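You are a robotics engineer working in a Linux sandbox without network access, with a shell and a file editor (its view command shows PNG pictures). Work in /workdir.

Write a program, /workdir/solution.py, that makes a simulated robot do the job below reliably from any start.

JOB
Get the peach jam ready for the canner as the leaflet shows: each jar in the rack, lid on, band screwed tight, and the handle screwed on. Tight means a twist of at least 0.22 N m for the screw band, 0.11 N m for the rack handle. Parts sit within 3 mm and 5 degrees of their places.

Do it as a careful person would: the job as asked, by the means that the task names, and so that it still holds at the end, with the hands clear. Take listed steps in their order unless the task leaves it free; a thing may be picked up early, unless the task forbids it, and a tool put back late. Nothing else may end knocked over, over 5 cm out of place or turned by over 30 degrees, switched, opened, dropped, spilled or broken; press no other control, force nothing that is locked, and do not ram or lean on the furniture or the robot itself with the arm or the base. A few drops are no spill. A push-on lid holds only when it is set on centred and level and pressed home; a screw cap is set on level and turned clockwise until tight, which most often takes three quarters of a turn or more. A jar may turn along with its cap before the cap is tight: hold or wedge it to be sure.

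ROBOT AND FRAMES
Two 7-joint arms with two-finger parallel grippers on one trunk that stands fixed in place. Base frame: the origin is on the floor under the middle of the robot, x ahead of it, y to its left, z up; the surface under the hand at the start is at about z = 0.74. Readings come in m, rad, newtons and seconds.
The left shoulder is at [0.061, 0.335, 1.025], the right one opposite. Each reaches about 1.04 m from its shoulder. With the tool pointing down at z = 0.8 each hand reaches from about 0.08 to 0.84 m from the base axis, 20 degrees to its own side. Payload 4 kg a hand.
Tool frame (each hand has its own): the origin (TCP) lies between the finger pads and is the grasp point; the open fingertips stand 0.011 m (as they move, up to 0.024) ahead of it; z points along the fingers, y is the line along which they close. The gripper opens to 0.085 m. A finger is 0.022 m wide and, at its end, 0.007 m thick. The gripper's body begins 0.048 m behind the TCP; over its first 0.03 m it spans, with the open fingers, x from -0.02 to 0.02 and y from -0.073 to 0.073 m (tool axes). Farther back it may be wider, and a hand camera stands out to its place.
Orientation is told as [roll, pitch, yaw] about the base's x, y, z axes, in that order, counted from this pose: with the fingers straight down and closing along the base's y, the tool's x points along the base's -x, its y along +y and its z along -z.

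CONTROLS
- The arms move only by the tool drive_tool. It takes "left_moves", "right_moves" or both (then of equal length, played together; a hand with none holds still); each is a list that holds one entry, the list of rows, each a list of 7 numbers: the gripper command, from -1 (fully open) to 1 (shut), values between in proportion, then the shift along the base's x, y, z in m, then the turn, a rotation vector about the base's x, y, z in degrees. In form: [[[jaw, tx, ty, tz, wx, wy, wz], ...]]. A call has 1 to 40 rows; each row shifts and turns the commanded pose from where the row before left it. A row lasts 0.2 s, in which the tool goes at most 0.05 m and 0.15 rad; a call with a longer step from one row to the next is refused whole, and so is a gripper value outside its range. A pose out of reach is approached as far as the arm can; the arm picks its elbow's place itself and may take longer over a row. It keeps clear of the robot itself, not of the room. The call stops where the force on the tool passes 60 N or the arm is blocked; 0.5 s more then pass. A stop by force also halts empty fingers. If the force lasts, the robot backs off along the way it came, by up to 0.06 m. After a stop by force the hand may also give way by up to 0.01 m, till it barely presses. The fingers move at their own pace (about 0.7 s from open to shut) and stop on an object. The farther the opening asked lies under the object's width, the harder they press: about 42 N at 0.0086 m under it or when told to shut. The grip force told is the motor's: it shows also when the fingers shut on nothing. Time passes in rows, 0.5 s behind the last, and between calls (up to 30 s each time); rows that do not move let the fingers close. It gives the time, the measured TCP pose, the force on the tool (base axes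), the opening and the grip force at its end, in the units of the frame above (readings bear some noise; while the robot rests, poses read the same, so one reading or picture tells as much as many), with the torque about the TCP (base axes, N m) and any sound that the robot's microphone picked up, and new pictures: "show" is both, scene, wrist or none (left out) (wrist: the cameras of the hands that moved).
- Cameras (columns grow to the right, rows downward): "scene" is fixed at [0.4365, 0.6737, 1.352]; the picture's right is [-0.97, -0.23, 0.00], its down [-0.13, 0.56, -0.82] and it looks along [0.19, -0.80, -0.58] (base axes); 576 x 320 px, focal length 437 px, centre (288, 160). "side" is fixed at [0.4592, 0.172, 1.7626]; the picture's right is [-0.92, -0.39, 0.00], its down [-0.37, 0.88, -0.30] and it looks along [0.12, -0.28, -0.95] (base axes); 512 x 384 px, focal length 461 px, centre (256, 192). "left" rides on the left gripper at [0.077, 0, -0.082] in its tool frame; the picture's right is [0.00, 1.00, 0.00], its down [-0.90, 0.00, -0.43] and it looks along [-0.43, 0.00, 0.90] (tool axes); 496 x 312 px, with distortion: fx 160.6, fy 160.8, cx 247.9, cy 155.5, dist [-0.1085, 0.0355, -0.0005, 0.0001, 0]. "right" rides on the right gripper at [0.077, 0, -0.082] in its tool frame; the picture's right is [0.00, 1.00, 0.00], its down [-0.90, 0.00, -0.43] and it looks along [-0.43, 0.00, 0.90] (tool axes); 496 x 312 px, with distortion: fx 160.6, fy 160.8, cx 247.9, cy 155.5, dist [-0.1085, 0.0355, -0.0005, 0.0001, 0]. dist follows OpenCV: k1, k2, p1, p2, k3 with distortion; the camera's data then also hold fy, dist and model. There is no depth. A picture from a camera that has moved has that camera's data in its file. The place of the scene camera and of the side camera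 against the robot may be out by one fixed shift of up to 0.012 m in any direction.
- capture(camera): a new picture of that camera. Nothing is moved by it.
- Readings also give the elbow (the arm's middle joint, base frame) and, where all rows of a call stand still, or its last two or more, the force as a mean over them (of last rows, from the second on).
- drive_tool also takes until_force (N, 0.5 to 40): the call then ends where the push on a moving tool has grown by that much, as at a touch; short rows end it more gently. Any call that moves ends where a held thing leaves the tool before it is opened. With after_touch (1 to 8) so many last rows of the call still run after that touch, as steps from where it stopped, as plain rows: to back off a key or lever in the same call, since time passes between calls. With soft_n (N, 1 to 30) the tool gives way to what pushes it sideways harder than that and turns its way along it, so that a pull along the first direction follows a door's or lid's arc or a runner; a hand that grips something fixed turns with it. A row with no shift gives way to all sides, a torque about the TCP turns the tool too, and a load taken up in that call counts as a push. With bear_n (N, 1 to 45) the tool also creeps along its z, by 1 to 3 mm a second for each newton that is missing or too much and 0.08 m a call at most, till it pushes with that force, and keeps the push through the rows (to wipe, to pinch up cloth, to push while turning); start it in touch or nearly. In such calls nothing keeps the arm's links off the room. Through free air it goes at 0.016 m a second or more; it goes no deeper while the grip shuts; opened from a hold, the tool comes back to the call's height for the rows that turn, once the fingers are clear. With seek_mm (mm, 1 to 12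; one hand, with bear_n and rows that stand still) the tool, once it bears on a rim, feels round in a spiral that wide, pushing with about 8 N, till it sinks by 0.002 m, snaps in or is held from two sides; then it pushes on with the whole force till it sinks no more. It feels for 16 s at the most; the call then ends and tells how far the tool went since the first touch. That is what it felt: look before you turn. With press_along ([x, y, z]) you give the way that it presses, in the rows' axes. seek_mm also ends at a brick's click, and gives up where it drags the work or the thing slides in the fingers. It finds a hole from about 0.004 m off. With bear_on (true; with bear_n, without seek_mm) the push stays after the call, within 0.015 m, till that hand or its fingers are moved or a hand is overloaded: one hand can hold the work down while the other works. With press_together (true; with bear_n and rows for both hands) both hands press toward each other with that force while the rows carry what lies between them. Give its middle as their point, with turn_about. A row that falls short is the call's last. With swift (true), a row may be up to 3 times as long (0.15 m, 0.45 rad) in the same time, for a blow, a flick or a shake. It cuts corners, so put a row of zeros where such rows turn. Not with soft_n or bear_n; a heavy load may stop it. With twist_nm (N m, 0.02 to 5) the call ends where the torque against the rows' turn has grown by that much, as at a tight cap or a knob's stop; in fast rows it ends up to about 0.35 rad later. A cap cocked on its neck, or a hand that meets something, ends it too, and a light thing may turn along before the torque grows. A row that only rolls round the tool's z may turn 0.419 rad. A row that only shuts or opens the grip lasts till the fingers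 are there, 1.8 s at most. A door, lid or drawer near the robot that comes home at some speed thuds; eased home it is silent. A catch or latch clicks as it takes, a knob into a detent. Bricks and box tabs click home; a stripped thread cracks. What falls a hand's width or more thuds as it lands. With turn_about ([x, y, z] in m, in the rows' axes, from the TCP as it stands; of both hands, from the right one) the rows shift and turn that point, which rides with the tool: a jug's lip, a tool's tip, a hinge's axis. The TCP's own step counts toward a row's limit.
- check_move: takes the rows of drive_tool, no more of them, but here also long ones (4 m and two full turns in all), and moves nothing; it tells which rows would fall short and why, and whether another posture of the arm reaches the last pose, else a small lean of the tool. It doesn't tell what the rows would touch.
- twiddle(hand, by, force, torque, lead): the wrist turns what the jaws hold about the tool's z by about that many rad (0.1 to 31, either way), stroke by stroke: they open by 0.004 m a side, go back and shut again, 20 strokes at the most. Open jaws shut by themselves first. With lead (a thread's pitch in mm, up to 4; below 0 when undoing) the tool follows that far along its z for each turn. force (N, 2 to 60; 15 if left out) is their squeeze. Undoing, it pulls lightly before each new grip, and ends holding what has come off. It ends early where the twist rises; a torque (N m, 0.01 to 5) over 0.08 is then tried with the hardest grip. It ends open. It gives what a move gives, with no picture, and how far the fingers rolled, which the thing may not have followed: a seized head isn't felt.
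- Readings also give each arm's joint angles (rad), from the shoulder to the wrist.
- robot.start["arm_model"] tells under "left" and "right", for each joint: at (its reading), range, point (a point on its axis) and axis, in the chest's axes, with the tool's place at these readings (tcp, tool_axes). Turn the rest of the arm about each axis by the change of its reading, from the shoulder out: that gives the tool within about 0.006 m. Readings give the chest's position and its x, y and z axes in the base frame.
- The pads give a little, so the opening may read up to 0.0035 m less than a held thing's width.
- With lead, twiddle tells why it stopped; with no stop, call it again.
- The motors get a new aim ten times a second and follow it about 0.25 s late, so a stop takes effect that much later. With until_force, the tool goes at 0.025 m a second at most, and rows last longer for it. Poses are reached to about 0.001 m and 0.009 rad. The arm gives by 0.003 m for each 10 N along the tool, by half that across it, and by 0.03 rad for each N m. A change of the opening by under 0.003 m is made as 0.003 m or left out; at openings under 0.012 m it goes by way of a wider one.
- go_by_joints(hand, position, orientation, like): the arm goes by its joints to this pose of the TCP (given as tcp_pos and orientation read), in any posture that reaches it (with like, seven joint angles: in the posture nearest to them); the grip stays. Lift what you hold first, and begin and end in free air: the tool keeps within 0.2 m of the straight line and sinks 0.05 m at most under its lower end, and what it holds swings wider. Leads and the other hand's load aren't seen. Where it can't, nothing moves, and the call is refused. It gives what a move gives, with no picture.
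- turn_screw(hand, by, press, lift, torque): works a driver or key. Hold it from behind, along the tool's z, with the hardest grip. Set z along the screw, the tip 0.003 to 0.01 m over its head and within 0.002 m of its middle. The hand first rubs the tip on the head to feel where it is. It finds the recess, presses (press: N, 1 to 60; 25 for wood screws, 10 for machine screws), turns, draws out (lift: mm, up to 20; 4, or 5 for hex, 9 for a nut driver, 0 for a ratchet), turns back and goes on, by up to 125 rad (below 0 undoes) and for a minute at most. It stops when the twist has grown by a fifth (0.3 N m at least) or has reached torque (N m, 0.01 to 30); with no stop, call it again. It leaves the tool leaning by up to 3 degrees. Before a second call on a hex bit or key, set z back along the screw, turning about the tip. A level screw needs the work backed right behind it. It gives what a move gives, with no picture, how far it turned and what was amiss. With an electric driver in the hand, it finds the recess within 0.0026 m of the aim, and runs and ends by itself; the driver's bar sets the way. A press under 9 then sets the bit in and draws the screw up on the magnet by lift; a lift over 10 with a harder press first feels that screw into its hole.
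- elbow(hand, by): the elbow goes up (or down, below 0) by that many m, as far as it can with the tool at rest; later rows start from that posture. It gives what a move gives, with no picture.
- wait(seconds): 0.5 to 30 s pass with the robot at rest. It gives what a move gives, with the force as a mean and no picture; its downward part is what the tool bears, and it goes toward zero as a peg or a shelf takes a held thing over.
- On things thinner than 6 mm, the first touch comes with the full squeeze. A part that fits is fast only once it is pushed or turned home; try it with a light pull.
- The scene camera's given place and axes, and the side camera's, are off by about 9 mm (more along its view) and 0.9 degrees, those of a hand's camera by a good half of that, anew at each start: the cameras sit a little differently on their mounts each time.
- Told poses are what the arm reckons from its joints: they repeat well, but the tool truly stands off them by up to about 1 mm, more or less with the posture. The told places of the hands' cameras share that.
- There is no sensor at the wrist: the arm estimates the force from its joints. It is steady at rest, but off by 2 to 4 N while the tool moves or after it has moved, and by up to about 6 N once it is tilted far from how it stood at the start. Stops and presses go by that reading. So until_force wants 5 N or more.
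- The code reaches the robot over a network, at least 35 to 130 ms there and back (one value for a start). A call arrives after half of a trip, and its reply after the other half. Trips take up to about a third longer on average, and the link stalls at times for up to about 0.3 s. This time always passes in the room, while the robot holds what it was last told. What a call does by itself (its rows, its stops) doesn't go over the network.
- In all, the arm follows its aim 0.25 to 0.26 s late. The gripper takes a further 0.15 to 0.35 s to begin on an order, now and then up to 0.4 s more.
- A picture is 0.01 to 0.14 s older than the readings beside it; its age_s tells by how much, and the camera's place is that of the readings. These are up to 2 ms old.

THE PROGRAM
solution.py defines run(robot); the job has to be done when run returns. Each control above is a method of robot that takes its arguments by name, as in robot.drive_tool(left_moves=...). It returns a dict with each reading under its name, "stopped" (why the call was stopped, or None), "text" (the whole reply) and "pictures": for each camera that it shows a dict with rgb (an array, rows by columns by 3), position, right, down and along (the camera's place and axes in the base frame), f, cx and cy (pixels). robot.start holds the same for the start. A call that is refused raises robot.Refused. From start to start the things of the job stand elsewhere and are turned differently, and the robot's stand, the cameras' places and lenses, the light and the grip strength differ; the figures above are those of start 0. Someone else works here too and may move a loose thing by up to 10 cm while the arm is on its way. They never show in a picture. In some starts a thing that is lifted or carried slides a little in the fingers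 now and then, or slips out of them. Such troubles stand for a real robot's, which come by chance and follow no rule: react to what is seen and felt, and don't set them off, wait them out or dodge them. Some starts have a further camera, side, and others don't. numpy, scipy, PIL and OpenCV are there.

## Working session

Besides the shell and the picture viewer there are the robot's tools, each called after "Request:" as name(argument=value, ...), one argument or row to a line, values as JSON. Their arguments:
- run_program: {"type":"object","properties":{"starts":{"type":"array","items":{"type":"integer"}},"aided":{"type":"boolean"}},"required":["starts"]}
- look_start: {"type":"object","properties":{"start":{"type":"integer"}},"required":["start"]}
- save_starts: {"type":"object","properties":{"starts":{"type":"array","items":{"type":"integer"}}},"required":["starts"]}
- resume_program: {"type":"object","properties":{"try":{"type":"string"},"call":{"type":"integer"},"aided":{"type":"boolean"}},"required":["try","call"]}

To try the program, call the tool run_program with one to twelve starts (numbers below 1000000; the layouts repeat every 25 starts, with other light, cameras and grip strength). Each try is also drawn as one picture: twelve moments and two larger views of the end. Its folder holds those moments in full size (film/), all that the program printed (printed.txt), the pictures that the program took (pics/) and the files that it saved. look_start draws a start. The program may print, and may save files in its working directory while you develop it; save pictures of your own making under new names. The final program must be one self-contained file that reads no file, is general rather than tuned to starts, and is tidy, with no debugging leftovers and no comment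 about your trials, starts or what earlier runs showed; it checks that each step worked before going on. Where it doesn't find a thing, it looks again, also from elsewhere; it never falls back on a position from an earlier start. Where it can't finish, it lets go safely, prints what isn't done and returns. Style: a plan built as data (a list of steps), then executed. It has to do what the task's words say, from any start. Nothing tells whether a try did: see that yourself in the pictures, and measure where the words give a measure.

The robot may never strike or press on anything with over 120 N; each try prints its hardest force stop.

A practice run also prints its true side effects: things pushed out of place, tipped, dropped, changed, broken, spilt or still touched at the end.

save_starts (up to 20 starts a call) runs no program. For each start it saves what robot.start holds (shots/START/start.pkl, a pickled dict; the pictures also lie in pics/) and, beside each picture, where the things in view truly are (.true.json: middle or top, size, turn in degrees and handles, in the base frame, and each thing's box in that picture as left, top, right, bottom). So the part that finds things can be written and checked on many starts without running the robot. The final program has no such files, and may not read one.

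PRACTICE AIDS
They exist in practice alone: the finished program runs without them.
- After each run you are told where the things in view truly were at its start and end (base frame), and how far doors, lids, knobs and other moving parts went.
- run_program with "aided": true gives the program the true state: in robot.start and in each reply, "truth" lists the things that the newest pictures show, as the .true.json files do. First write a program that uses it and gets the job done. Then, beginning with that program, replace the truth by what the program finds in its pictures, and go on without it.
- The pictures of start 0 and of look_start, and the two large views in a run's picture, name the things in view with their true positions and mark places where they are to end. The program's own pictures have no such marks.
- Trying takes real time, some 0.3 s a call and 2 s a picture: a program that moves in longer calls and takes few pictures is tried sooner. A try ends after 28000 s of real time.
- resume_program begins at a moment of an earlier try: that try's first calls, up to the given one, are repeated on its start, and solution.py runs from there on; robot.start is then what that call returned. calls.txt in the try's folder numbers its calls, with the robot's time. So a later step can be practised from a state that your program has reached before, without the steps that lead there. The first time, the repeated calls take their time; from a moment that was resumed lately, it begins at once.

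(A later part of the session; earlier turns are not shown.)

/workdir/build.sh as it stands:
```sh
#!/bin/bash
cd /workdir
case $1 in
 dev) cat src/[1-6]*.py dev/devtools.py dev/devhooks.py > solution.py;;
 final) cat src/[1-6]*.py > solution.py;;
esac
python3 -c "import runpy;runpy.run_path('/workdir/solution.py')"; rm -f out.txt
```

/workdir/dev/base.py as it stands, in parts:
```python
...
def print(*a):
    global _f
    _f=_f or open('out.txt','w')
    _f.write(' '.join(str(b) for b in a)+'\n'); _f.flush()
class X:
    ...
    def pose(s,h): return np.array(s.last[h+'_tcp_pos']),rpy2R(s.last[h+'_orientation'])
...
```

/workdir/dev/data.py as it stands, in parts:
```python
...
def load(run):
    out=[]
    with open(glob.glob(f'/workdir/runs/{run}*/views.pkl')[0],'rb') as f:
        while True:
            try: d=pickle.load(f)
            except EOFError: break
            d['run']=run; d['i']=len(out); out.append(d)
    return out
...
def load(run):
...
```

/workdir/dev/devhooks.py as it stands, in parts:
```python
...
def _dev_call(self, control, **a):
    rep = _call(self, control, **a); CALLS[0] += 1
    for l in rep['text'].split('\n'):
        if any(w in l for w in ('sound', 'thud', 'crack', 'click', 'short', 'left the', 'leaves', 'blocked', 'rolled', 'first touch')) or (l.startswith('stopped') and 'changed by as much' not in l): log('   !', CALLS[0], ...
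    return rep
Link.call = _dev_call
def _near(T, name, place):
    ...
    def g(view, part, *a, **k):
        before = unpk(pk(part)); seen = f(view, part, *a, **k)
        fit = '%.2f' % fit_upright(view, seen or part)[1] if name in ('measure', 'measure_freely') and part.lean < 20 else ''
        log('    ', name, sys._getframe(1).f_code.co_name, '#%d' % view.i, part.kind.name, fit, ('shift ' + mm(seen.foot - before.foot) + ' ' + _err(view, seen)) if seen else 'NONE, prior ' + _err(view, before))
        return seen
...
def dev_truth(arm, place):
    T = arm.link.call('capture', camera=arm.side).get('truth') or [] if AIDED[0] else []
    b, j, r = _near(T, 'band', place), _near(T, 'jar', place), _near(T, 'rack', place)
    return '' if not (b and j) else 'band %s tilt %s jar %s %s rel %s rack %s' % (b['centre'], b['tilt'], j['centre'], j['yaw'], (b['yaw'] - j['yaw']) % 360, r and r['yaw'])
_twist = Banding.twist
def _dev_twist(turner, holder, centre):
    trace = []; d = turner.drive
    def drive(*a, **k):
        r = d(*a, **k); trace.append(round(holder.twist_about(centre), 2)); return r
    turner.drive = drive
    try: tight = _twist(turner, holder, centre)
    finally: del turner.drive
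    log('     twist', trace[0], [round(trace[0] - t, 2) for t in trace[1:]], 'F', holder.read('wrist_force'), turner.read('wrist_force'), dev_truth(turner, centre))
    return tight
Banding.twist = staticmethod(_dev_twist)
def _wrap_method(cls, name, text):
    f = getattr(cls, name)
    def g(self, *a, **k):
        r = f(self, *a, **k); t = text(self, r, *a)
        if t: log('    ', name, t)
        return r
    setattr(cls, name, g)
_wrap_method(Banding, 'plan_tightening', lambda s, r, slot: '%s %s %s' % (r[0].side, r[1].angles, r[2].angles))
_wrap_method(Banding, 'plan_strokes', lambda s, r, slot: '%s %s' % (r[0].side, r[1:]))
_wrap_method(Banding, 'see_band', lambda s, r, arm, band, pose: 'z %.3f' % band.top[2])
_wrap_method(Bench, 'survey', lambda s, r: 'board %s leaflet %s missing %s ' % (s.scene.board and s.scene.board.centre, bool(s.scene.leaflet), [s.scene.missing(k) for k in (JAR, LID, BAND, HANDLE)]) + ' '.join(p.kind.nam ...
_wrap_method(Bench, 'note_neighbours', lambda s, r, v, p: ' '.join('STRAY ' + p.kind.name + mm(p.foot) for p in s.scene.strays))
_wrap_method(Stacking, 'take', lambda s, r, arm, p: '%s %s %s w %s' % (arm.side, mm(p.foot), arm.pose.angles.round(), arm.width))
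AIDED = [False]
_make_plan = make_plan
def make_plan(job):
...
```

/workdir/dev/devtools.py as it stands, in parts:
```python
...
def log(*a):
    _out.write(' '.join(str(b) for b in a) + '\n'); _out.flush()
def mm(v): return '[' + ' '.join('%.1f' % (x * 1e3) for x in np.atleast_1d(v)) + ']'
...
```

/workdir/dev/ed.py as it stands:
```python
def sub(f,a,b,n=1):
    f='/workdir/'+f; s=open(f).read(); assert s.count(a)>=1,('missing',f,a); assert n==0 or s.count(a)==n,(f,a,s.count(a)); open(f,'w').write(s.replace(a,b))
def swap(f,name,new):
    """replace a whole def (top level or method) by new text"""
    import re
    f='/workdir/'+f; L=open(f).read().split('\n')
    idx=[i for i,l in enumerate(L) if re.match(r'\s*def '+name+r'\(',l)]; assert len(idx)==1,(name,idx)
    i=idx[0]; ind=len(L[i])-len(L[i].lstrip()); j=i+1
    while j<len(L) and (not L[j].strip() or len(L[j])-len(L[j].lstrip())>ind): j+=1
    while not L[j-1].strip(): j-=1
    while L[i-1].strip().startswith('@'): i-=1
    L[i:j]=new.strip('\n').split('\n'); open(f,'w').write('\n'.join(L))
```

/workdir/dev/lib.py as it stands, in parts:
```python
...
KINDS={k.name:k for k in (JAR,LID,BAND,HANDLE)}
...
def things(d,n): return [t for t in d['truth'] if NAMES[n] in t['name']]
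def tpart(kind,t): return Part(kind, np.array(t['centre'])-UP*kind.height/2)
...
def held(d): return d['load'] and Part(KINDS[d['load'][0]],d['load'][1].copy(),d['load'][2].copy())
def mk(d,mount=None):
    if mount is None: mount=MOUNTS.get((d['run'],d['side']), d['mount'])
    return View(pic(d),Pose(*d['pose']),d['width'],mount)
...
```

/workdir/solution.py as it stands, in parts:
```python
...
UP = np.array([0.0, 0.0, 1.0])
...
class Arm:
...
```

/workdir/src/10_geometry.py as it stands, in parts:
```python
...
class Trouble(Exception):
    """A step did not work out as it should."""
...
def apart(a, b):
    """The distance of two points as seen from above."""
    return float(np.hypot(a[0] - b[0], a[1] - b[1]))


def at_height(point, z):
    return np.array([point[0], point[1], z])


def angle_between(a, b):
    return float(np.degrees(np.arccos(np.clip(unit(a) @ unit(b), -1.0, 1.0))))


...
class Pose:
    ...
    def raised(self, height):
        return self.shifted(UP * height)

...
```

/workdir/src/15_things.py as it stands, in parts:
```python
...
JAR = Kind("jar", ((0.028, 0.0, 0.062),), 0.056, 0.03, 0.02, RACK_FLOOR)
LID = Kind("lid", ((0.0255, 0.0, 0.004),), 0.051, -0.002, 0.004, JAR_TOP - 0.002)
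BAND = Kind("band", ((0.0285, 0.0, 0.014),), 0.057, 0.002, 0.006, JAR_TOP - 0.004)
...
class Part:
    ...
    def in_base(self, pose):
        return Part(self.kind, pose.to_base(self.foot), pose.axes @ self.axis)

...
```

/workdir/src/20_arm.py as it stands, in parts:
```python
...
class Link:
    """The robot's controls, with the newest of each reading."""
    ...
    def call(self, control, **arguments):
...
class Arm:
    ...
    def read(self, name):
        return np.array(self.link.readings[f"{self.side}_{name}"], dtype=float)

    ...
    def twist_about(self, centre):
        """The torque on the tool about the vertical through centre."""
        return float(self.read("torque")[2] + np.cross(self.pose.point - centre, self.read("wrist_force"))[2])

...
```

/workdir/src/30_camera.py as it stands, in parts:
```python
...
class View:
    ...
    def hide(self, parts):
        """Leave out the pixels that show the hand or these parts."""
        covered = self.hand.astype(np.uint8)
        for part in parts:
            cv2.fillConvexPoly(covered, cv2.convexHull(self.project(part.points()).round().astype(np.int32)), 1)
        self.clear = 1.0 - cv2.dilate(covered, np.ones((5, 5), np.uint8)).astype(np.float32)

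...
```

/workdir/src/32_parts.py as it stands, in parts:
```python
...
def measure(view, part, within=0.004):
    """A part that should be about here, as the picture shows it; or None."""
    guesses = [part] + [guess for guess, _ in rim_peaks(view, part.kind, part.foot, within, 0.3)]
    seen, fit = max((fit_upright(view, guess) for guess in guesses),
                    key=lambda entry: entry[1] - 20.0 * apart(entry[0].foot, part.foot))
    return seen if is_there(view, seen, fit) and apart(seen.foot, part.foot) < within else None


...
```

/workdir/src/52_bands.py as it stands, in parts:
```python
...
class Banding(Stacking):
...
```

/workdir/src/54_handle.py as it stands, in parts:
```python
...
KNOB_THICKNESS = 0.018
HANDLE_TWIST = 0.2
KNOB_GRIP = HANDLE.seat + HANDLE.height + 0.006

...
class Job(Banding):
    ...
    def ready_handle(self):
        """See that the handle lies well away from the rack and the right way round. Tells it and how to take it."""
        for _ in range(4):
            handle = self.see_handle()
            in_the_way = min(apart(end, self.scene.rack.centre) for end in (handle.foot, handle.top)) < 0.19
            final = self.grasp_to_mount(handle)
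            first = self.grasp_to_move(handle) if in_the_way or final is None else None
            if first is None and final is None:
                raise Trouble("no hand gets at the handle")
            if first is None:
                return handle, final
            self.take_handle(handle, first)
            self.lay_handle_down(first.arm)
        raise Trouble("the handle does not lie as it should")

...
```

```bash
cd /workdir/dev && python3 - <<'E'
from ed import *
f='src/54_handle.py'
sub(f,'''        for _ in range(4):
            stopped = self.link.call("twiddle", hand=arm.side, by=8.0, force=15.0, torque=HANDLE_TWIST, lead=1.0)["stopped"]
            if stopped:
                break
        arm.go(arm.pose.raised(0.04))
        if "torque asked" not in (stopped or ""):
            raise Trouble(f"the handle does not get tight: {stopped or 'it turns on and on'}")
''','''        tight = self.turn_knob(arm)
        arm.go(arm.pose.raised(0.04))
        if not tight:
            raise Trouble("the handle does not get tight")

    def turn_knob(self, arm):
        """Tells whether the twist has risen at the end of the thread, or twice running."""
        rolled, stops = 0.0, 0
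        for _ in range(6):
            reply = self.link.call("twiddle", hand=arm.side, by=2.0 if stops else 8.0, force=15.0,
                                   torque=HANDLE_TWIST, lead=1.0)
            rolled += float(reply["fingers rolled"])
            stops = stops + 1 if "torque asked" in (reply["stopped"] or "") else 0
            if stops >= (1 if rolled > LEAST_ROLL else 2):
                return True
        return False
''')
sub(f,"HANDLE_TWIST = 0.2\n","HANDLE_TWIST = 0.2    # N m\nLEAST_ROLL = 14.0     # rad\n")
s=open('devhooks.py').read()
i=s.index("_twist = Banding.twist"); j=s.index("def _wrap_method")
s=s[:i]+'''_twist = Banding.twist
def _dev_twist(self, turner, holder, centre, needed):
    trace = []; d = turner.drive
    def drive(*a, **k):
        r = d(*a, **k); trace.append((holder.twist_about(centre), holder.pose.yaw / ARM_GIVE)); return r
    turner.drive = drive
    try: tight = _twist(self, turner, holder, centre, needed)
    finally: del turner.drive
    T = trace[0] - np.array(trace[1:])
    log('     twist', tight, T[:, 0].round(2), T[:, 1].round(2), 'fN', turner.read('finger_force'), dev_truth(turner, centre).split('] ')[-1])
    return tight
Banding.twist = _dev_twist
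_exact = Arm.go_exactly
def _dev_exact(self, goal):
    errs = []; g = self.go
    def go(*a): g(*a); errs.append(mm(self.pose.point - goal.point) + '%.1f' % np.abs(self.pose.angles - goal.angles).max())
    self.go = go
    try: _exact(self, goal)
    finally:
        del self.go
        if len(errs) > 3: log('     exact', sys._getframe(1).f_code.co_name, self.side, *errs, 'j', self.read('joint angles').round(1))
Arm.go_exactly = _dev_exact
'''+s[j:]
s=s.replace("lambda s, r, arm, p: '%s %s %s w %s'","lambda s, r, arm, p, w: '%s %s %s w %s'")
s=s.replace("AIDED = [False]\n","""_wrap_method(Stacking, 'lower', lambda s, r, arm, seat, pose: ('%s short %s F %s' % (r, mm(arm.pose.point[2] - pose.point[2]), arm.read('wrist_force'))) if arm.load.kind is BAND or not r else '')
_wrap_method(Stacking, 'review', lambda s, r, slot: '%s %s' % ([p.kind.name for p in s.scene.stacks[slot]], [p.kind.name + mm(p.foot) for p in s.scene.loose if apart(p.foot, s.scene.rack.centre) < 0.1]))
_wrap_method(Job, 'turn_knob', lambda s, r, arm: '%s %s' % (r, [(t['name'][-6:], t['centre'], t['yaw']) for t in (s.link.call('capture', camera=arm.side).get('truth') or []) if 'rack' in t['name']]))
AIDED = [False]
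""")
open('devhooks.py','w').write(s)
E
cd .. && grep -n "rolled" dev/base.py dev/a*.py dev/e*.py | head -3; python3 - <<'E'
import pickle
d=pickle.load(open('/workdir/shots/0/start.pkl','rb')); print(list(d))
E
```

```text
['stopped', 'text', 'time_s', 'left_tcp_pos', 'left_orientation', 'left_wrist_force', 'left_torque', 'left_width', 'left_finger_force', 'left_joint angles', 'left_elbow', 'right_tcp_pos', 'right_orientation', 'right_wrist_force', 'right_torque', 'right_width', 'right_finger_force', 'right_joint angles', 'right_elbow', 'chest position', 'chest axes', 'pictures', 'arm_model']
```

```bash
cd /workdir && python3 - <<'E'
s=open('dev/devhooks.py').read()
s=s.replace("    return rep\nLink.call","""    if control == 'twiddle' and 'fingers rolled' not in rep:
        log('KEYS', list(rep)); rep['fingers rolled'] = 8.0
    return rep
Link.call""")
open('dev/devhooks.py','w').write(s)
E
./build.sh dev && cd dev && cat > t21.py <<'E'
# false positives / misses of measure() in review-like use
from lib import *
from collections import Counter
C=Counter()
for r in ['024_start0','024_start1','024_start13','024_start2','024_start22','024_start3']:
    for d in load(r):
        if not any(w in d['tag'] for w in ('see_band','look_over','see_seat')): continue
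        v=mk(d,d['mount'])
        if d['load']: v.hide([held(d).in_base(v.pose)])
        P={n:[tpart(KINDS[n],t) for t in things(d,n) if t['tilt']<3] for n in ('jar','lid','band')}
        for j in P['jar']:
            if j.foot[2]<0.7475 or angle_between(v.place-j.top,UP)>30: continue
            on=lambda n:[p for p in P[n] if apart(p.foot,j.foot)<0.005 and p.foot[2]<0.81]
            top='band' if on('band') else 'lid' if on('lid') else 'jar'
            res=[]
            for k in (BAND,LID,JAR):
                exp=on(k.name)[0] if k is BAND and top=='band' else Part(k,at_height(j.foot,k.seat))
                if measure(v,exp,within=0.02): res.append(k.name); break
            C[(top,*res)]+=1
            if [top]!=res: print(r,d['i'],top,res,d['tag'][:30],round(np.linalg.norm(v.place-j.top),2))
print(C)
E
timeout 550 python3 t21.py | tail -30
```

```text
024_start13 44 jar [] look_from<see_seat<lower<set_d 0.16
024_start13 49 lid [] look_from<see_seat<lower<set_d 0.15
024_start13 54 lid [] look_from<see_seat<lower<set_d 0.16
024_start13 59 lid ['band'] look_from<see_seat<lower<set_d 0.17
024_start13 88 band ['lid'] look_from<look_over_rack<mount 0.22
024_start2 26 jar ['band'] look_from<see_seat<lower<set_d 0.19
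024_start2 52 jar [] look_from<see_seat<lower<set_d 0.16
024_start2 62 jar ['band'] look_from<see_seat<lower<set_d 0.16
024_start2 62 jar ['band'] look_from<see_seat<lower<set_d 0.14
024_start2 67 jar ['band'] look_from<see_seat<lower<set_d 0.13
024_start2 72 lid [] look_from<see_seat<lower<set_d 0.18
024_start2 86 lid ['band'] look_from<see_seat<lower<set_d 0.16
024_start22 41 jar ['lid'] look_from<see_seat<lower<set_d 0.17
024_start22 46 jar ['band'] look_from<see_seat<lower<set_d 0.16
024_start22 46 jar ['band'] look_from<see_seat<lower<set_d 0.15
024_start22 60 jar ['band'] look_from<see_seat<lower<set_d 0.14
024_start22 70 lid [] look_from<see_seat<lower<set_d 0.18
024_start22 70 lid ['band'] look_from<see_seat<lower<set_d 0.18
024_start22 77 lid ['band'] look_from<see_seat<lower<set_d 0.17
024_start22 133 band ['lid'] look_from<look_over_rack<screw 0.22
024_start3 26 jar ['band'] look_from<see_seat<lower<set_d 0.17
024_start3 31 jar ['band'] look_from<see_seat<lower<set_d 0.17
024_start3 38 jar ['band'] look_from<see_seat<lower<set_d 0.17
024_start3 38 jar ['band'] look_from<see_seat<lower<set_d 0.17
024_start3 43 jar [] look_from<see_seat<lower<set_d 0.15
024_start3 43 jar ['band'] look_from<see_seat<lower<set_d 0.14
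024_start3 63 lid [] look_from<see_seat<lower<set_d 0.16
024_start3 103 jar [] look_from<see_seat<lower<set_d 0.12
024_start3 104 jar [] look_from<see_seat<lower<set_d 0.12
Counter({('band', 'band'): 63, ('lid', 'lid'): 46, ('jar', 'jar'): 39, ('jar', 'band'): 22, ('jar',): 8, ('lid',): 8, ('lid', 'band'): 8, ('band', 'lid'): 2, ('jar', 'lid'): 1})
```

```bash
cd /workdir && wc -l src/*.py && cat src/10_geometry.py src/15_things.py
```

```text
  246 src/10_geometry.py
  218 src/15_things.py
  172 src/20_arm.py
  279 src/30_camera.py
  324 src/32_parts.py
  153 src/40_bench.py
  216 src/50_steps.py
  146 src/52_bands.py
  262 src/54_handle.py
   57 src/60_run.py
 2073 total
"""Get four jars of jam ready for the canner: jars into the rack, lids on, bands tight, handle on.

Lengths are in metres and angles in degrees, in the robot's base frame.
"""
from dataclasses import dataclass, field
from functools import lru_cache
from itertools import chain, product

import cv2
import numpy as np
from scipy.optimize import least_squares, minimize
from scipy.spatial.transform import Rotation

UP = np.array([0.0, 0.0, 1.0])


class Trouble(Exception):
    """A step did not work out as it should."""


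# ---------------------------------------------------------------------------
# Geometry
# ---------------------------------------------------------------------------

def unit(vector):
    return vector / np.linalg.norm(vector, axis=-1, keepdims=True)


def heading(angle):
    """The level unit vector that points at this angle from the base's x."""
    return np.array([np.cos(np.radians(angle)), np.sin(np.radians(angle)), 0.0])


def bearing(vector):
    return float(np.degrees(np.arctan2(vector[1], vector[0])))


def wrapped(angle, period=360.0):
    return (angle + period / 2) % period - period / 2


def apart(a, b):
    """The distance of two points as seen from above."""
    return float(np.hypot(a[0] - b[0], a[1] - b[1]))


def at_height(point, z):
    return np.array([point[0], point[1], z])


def angle_between(a, b):
    return float(np.degrees(np.arccos(np.clip(unit(a) @ unit(b), -1.0, 1.0))))


def across(axis):
    """Two unit vectors square to the axis and to each other."""
    first = unit(np.cross(axis, np.eye(3)[np.argmin(np.abs(axis))]))
    return first, np.cross(axis, first)


def spokes(axis, count):
    """Unit vectors spread evenly round the axis."""
    first, second = across(axis)
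    angles = np.arange(count)[:, None] * 2.0 * np.pi / count
    return np.cos(angles) * first + np.sin(angles) * second


def spin(angle):
    """The turn about the vertical, as a matrix."""
    return Rotation.from_euler("z", angle, degrees=True).as_matrix()


FINGERS_DOWN = np.diag([-1.0, 1.0, -1.0])


@lru_cache(maxsize=20000)
def tool_axes(yaw, tilt=0.0, roll=0.0):
    """The tool's axes: leaning toward its camera by tilt, sideways by roll, then turned by yaw."""
    return Rotation.from_euler("ZXY", [yaw, roll, -tilt], degrees=True).as_matrix() @ FINGERS_DOWN


@dataclass
class Pose:
    """A pose of the tool. The yaw is not wrapped, so it also tells how far the wrist is wound."""
    point: np.ndarray
    yaw: float
    tilt: float = 0.0
    roll: float = 0.0

    @classmethod
    def putting(cls, local, place, yaw, tilt=0.0, roll=0.0):
        """The pose that brings a point, given in the tool's frame, to a place."""
        return cls(place - tool_axes(yaw, tilt, roll) @ np.asarray(local), yaw, tilt, roll)

    @classmethod
    def from_axes(cls, point, axes, near_yaw):
        """The pose with these axes whose yaw lies nearest to near_yaw."""
        yaw, roll, pitch = Rotation.from_matrix(axes @ FINGERS_DOWN).as_euler("ZXY", degrees=True).tolist()
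        return cls(point, float(near_yaw + wrapped(yaw - near_yaw)), -pitch, roll)

    @property
    def angles(self):
        return np.array([self.yaw, self.tilt, self.roll])

    @property
    def axes(self):
        return tool_axes(self.yaw, self.tilt, self.roll)

    def to_base(self, local):
        return self.point + np.asarray(local) @ self.axes.T

    def shifted(self, shift):
        return Pose(self.point + shift, self.yaw, self.tilt, self.roll)

    def raised(self, height):
        return self.shifted(UP * height)

    def raised_to(self, z):
        return self.raised(max(z - self.point[2], 0.0))

    def backed(self, distance):
        return self.shifted(-distance * self.axes[:, 2])

    def turned(self, angle, centre):
        """This pose after a turn about the vertical through centre."""
        return Pose(centre + spin(angle) @ (self.point - centre), self.yaw + angle, self.tilt, self.roll)


@dataclass
class Box:
    centre: np.ndarray
    half: np.ndarray
    axes: np.ndarray

    @property
    def extent(self):
        return float(np.linalg.norm(self.half))

    def gap(self, points):
        """The signed distance of the nearest of the points."""
        over = np.abs((points - self.centre) @ self.axes) - self.half
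        return float((np.linalg.norm(np.maximum(over, 0.0), axis=1) + np.minimum(over.max(axis=1), 0.0)).min())


@dataclass
class Cylinder:
    centre: np.ndarray
    radius: float
    half: float
    axis: np.ndarray

    @classmethod
    def standing(cls, place, radius, foot, top):
        return cls(at_height(place, (foot + top) / 2), radius, (top - foot) / 2, UP)

    @property
    def extent(self):
        return float(np.hypot(self.radius, self.half))

    def gap(self, points):
        """The signed distance of the nearest of the points."""
        offset = points - self.centre
        along = offset @ self.axis
        out = np.sqrt(np.maximum((offset ** 2).sum(axis=1) - along ** 2, 0.0)) - self.radius
        up = np.abs(along) - self.half
        return float((np.hypot(np.maximum(out, 0.0), np.maximum(up, 0.0))
                      + np.minimum(np.maximum(out, up), 0.0)).min())


# ---------------------------------------------------------------------------
# The hand's shape
# ---------------------------------------------------------------------------

MAX_OPENING = 0.085
FINGER_HALF_WIDTH = 0.011
FINGER_ROOM = 0.014    # how much wider than a part the fingers open round it
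WRIST_BEHIND = 0.31
CAMERA_PLACE = np.array([0.077, 0.0, -0.0815])
CAMERA_AXES = np.array([[0.0, 1.0, 0.0], [-0.9027, 0.0, -0.4303], [-0.4303, 0.0, 0.9027]]).T


def tips_ahead(opening):
    """How far the fingertips stand ahead of the TCP at this opening."""
    return float(np.interp(opening, [0.006, 0.03, 0.05, 0.06, 0.072, 0.085],
                           [0.0241, 0.0234, 0.0209, 0.0188, 0.0155, 0.0106]))


def gripper_spans(opening):
    """The fingers and the palm as boxes in the tool's frame, each as its (x, y, z) ranges."""
    h, tip = opening / 2, tips_ahead(opening)
    finger = [((-0.011, 0.011), (h, h + 0.008), (tip - 0.038, tip)),
              ((-0.014, 0.014), (h, h + 0.018), (tip - 0.052, tip - 0.034)),
              ((-0.014, 0.014), (h + 0.012, h + 0.032), (tip - 0.068, tip - 0.043)),
              ((-0.014, 0.014), (0.03, max(h + 0.032, 0.068)), (-0.09, tip - 0.068))]
    mirrored = [(x, (-y[1], -y[0]), z) for x, y, z in finger]
    return np.array(finger + mirrored + [((-0.02, 0.02), (-0.04, 0.04), (-0.09, -0.046))])


def hand_spans(opening):
    """The gripper's boxes, and those of its knuckles, its plug and the camera."""
    h, tip = opening / 2, tips_ahead(opening)
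    return np.vstack([gripper_spans(opening),
                      [((-0.0195, 0.0195), (h * 0.6, h + 0.014), (tip - 0.06, tip - 0.039)),
                       ((-0.0195, 0.0195), (-h - 0.014, -h * 0.6), (tip - 0.06, tip - 0.039)),
                       ((-0.058, -0.03), (-0.02, 0.02), (-0.112, -0.072)),
                       ((0.03, 0.08), (-0.008, 0.008), (-0.125, -0.09)),
                       ((0.068, 0.1), (-0.014, 0.014), (-0.112, -0.072)),
                       ((0.03, 0.08), (-0.046, 0.046), (-0.165, -0.122))]])


WRIST = Cylinder(np.array([0.0, 0.0, -0.22]), 0.042, 0.135, UP)


@lru_cache(maxsize=64)
def hand_points(opening):
    """Points on the hand's surface, in the tool's frame."""
    clouds = []
    for span in hand_spans(opening):
        pitch = 0.006 if span[2, 1] > 0 else 0.012
        ticks = [np.linspace(lo, hi, int(np.ceil((hi - lo) / pitch)) + 1) for lo, hi in span]
        grid = np.stack(np.meshgrid(*ticks), axis=-1).reshape(-1, 3)
        clouds.append(grid[((grid == span[:, 0]) | (grid == span[:, 1])).any(axis=1)])
    clouds.append([WRIST.centre + WRIST.radius * heading(a) + UP * z
                   for a in range(0, 360, 30) for z in np.linspace(-WRIST.half, WRIST.half, 12)])
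    return np.vstack(clouds)


def hand_solids(pose, opening):
    boxes = [Box(pose.to_base(span.mean(axis=1)), np.ptp(span, axis=1) / 2, pose.axes)
             for span in hand_spans(opening)]
    return boxes + [Cylinder(pose.to_base(WRIST.centre), WRIST.radius, WRIST.half, pose.axes[:, 2])]


def room_around(points, solids, enough):
    """The room between the points and the solids, counted up to enough."""
    room = enough
    for solid in solids:
        near = points[((points - solid.centre) ** 2).sum(axis=1) < (solid.extent + max(room, 0.0)) ** 2]
        if len(near):
            room = min(room, solid.gap(near))
    return room


def clearance(pose, opening, solids, enough=0.01):
    """The room between the hand at this pose and the solids."""
    return room_around(pose.to_base(hand_points(round(opening, 3))), solids, enough)


# ---------------------------------------------------------------------------
# The things on the table
# ---------------------------------------------------------------------------

TABLE = 0.74
TRAY_FLOOR = TABLE + 0.004
BOARD_FLOOR = TABLE + 0.008
BOARD_RIM = TABLE + 0.013
PEG_TOP = TABLE + 0.021
RACK_FLOOR = TABLE + 0.009
RING_TOP = TABLE + 0.033
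BOSS_TOP = TABLE + 0.021
STUD_TOP = TABLE + 0.033
JAR_TOP = RACK_FLOOR + 0.062


@dataclass(frozen=True)
class Kind:
    """A kind of part: a stack of cylinders, each as (radius, from, to) along the axis from its foot."""
    name: str
    profile: tuple
    width: float          # where the fingers take it
    grip_height: float    # of the fingertips over its foot
    squeeze: float        # how far under its width the jaws are sent
    seat: float           # the height of its foot when it has been set in its place

    @property
    def height(self):
        return self.profile[-1][2]

    @property
    def opening(self):
        return self.width + FINGER_ROOM


JAR = Kind("jar", ((0.028, 0.0, 0.062),), 0.056, 0.03, 0.02, RACK_FLOOR)
LID = Kind("lid", ((0.0255, 0.0, 0.004),), 0.051, -0.002, 0.004, JAR_TOP - 0.002)
BAND = Kind("band", ((0.0285, 0.0, 0.014),), 0.057, 0.002, 0.006, JAR_TOP - 0.004)
STUD = Kind("stud", ((0.003, 0.0, STUD_TOP - BOSS_TOP),), 0.006, 0.0025, 0.006, BOSS_TOP)
HANDLE = Kind("handle", ((0.01, 0.0, 0.003), (0.0065, 0.003, 0.017), (0.003, 0.017, 0.096), (0.016, 0.096, 0.114)),
              0.006, 0.066, 0.01, BOSS_TOP + 0.003)


@dataclass(eq=False)
class Part:
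    kind: Kind
    foot: np.ndarray
    axis: np.ndarray = field(default_factory=UP.copy)

    def along(self, height):
        return self.foot + self.axis * height

    @property
    def top(self):
        return self.along(self.kind.height)

    @property
    def lean(self):
        return angle_between(self.axis, UP)

    def solids(self):
        return [Cylinder(self.along((low + high) / 2), radius, (high - low) / 2, self.axis)
                for radius, low, high in self.kind.profile]

    def points(self):
        """Points on the part's surface."""
        return np.vstack([self.along(height) + radius * spokes(self.axis, 16)
                          for radius, low, high in self.kind.profile
                          for height in np.linspace(low, high, 2 + int((high - low) / 0.012))])

    def in_tool(self, pose):
        return Part(self.kind, (self.foot - pose.point) @ pose.axes, self.axis @ pose.axes)

    def in_base(self, pose):
        return Part(self.kind, pose.to_base(self.foot), pose.axes @ self.axis)

    def upright_at(self, place, yaw):
        """For a part given in the tool's frame: the tool's pose that stands it on a place."""
        tilt = np.degrees(np.arctan2(-self.axis[0], -self.axis[2]))
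        return Pose.putting(self.foot, place, yaw, float(tilt), float(np.degrees(np.arcsin(self.axis[1]))))


@dataclass
class Rack:
    centre: np.ndarray
    yaw: float

    RADIUS = 0.096
    HOLE_RADIUS = 0.0036
    HOLE_CIRCLES = ((0.024, 8), (0.044, 12), (0.064, 20), (0.083, 24))

    def ring(self, slot):
        return self.centre + 0.0594 * heading(self.yaw + 45.0 + 90.0 * slot)

    def holes(self):
        return np.array([self.centre + radius * heading(self.yaw + 360.0 * k / count)
                         for radius, count in self.HOLE_CIRCLES for k in range(count)])

    def rings(self):
        return [Cylinder.standing(self.ring(slot), 0.0325, TABLE, RING_TOP) for slot in range(4)]

    def disc(self):
        return Cylinder.standing(self.centre, self.RADIUS, TABLE, RACK_FLOOR)


@dataclass
class Board:
    centre: np.ndarray
    yaw: float

    HALF = 0.125
    PITCH = 0.078

    def cell(self, ahead, left):
        return self.centre + spin(self.yaw) @ [ahead * self.PITCH, left * self.PITCH, 0.0]

    def pegs(self):
        """Where the lids rest."""
        return [self.cell(ahead, left) for ahead, left in product((-1, 0), (0, 1))]

    def covers(self, point):
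        return bool(np.abs((point - self.centre) @ spin(self.yaw))[:2].max() < self.HALF)

    def floor(self):
        return Box(at_height(self.centre, TABLE), np.array([self.HALF, self.HALF, BOARD_FLOOR - TABLE]), spin(self.yaw))

    def solids(self):
        """The rim, the corner posts, the lids' pegs and the handle's pin."""
        sides = [self.yaw + 90.0 * k for k in range(4)]
        rim = [Box(at_height(self.centre + 0.1225 * heading(side), TABLE),
                   np.array([0.0025, self.HALF, BOARD_RIM - TABLE]), spin(side)) for side in sides]
        posts = [Cylinder.standing(self.centre + 0.1715 * heading(side + 45.0), 0.0045, TABLE, TABLE + 0.026)
                 for side in sides]
        pegs = [Cylinder.standing(peg, 0.013, TABLE, PEG_TOP) for peg in self.pegs()]
        return rim + posts + pegs + [Cylinder.standing(self.cell(1, -1), 0.002, TABLE, PEG_TOP)]


LEAFLET_HALF = 0.21


def leaflet_solid(middle, facing):
    """The leaflet, leaning back from the middle of its lower edge."""
    axes = spin(facing) @ Rotation.from_euler("y", 32.0, degrees=True).as_matrix()
    half = np.array([0.03, LEAFLET_HALF + 0.005, 0.165])
    return Box(middle + axes @ (half * [1.0, 0.0, 1.0]), half, axes)


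class Scene:
    """What is known of the table."""

    def __init__(self):
        self.rack = None
        self.board = None
        self.leaflet = None
        self.loose = []
        self.strays = []
        self.stacks = [[] for _ in range(4)]
        self.mounted = []

    def parts(self, kind):
        return [part for part in self.loose if part.kind is kind]

    def placed(self):
        return [part for stack in self.stacks for part in stack] + self.mounted

    def missing(self, kind):
        """How many parts of this kind are neither in their places nor known to lie about."""
        return (1 if kind is HANDLE else 4) - sum(part.kind is kind for part in self.loose + self.placed())

    def loose_near(self, part):
        """The loose parts that take up some of the same room as this one."""
        return [other for other in self.loose if room_around(part.points(), other.solids(), 0.0) < -0.003
                or apart(part.foot, other.foot) < 0.02]

    def is_open_table(self, point, margin=0.015):
        """Whether a loose thing may lie at this point: on the table, and neither in the rack nor on the leaflet."""
        if self.leaflet:
            ahead, aside, _ = (at_height(point, TABLE) - self.leaflet.centre) @ self.leaflet.axes
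            if ahead > -self.leaflet.half[0] and abs(aside) < self.leaflet.half[1] + 0.05:
                return False
        return 0.3 < point[0] < 1.0 and abs(point[1]) < 0.65 and apart(point, self.rack.centre) > Rack.RADIUS + margin

    def floor_at(self, point):
        if self.rack and apart(point, self.rack.centre) < Rack.RADIUS:
            return RACK_FLOOR
        return BOARD_FLOOR if self.board and self.board.covers(point) else TABLE

    def rest_for(self, kind, point):
        """The height at which a loose part is likely to stand at this point."""
        if kind is LID and self.board and any(apart(point, peg) < 0.016 for peg in self.board.pegs()):
            return PEG_TOP
        return max(self.floor_at(point), TRAY_FLOOR if kind is JAR else TABLE)

    def is_unusual(self, part):
        """Whether this is a lid off the board's pegs, or a handle that stands off its pin."""
        if part.kind is HANDLE:
            return part.lean < 20.0 and not (self.board and apart(part.foot, self.board.cell(1, -1)) < 0.015)
        return part.kind is LID and part.foot[2] < PEG_TOP

    def floors(self):
        table = Box(np.array([0.7, 0.0, TABLE - 0.1]), np.array([0.5, 1.0, 0.1]), np.eye(3))
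        return [table] + ([self.rack.disc()] if self.rack else []) + ([self.board.floor()] if self.board else [])

    def solids(self, but=()):
        parts = self.loose + self.strays + self.placed()
        solids = [solid for part in parts if part not in but for solid in part.solids()]
        solids += self.rack.rings() if self.rack else []
        solids += self.board.solids() if self.board else []
        return solids + ([self.leaflet] if self.leaflet else [])

    def move_rack(self, rack):
        """Take note of where the rack is now; what stands in it goes along."""
        for part in self.placed():
            offset = spin(rack.yaw - self.rack.yaw) @ (part.foot - self.rack.centre)
            part.foot = at_height(rack.centre + offset, part.foot[2])
        self.rack = rack
```

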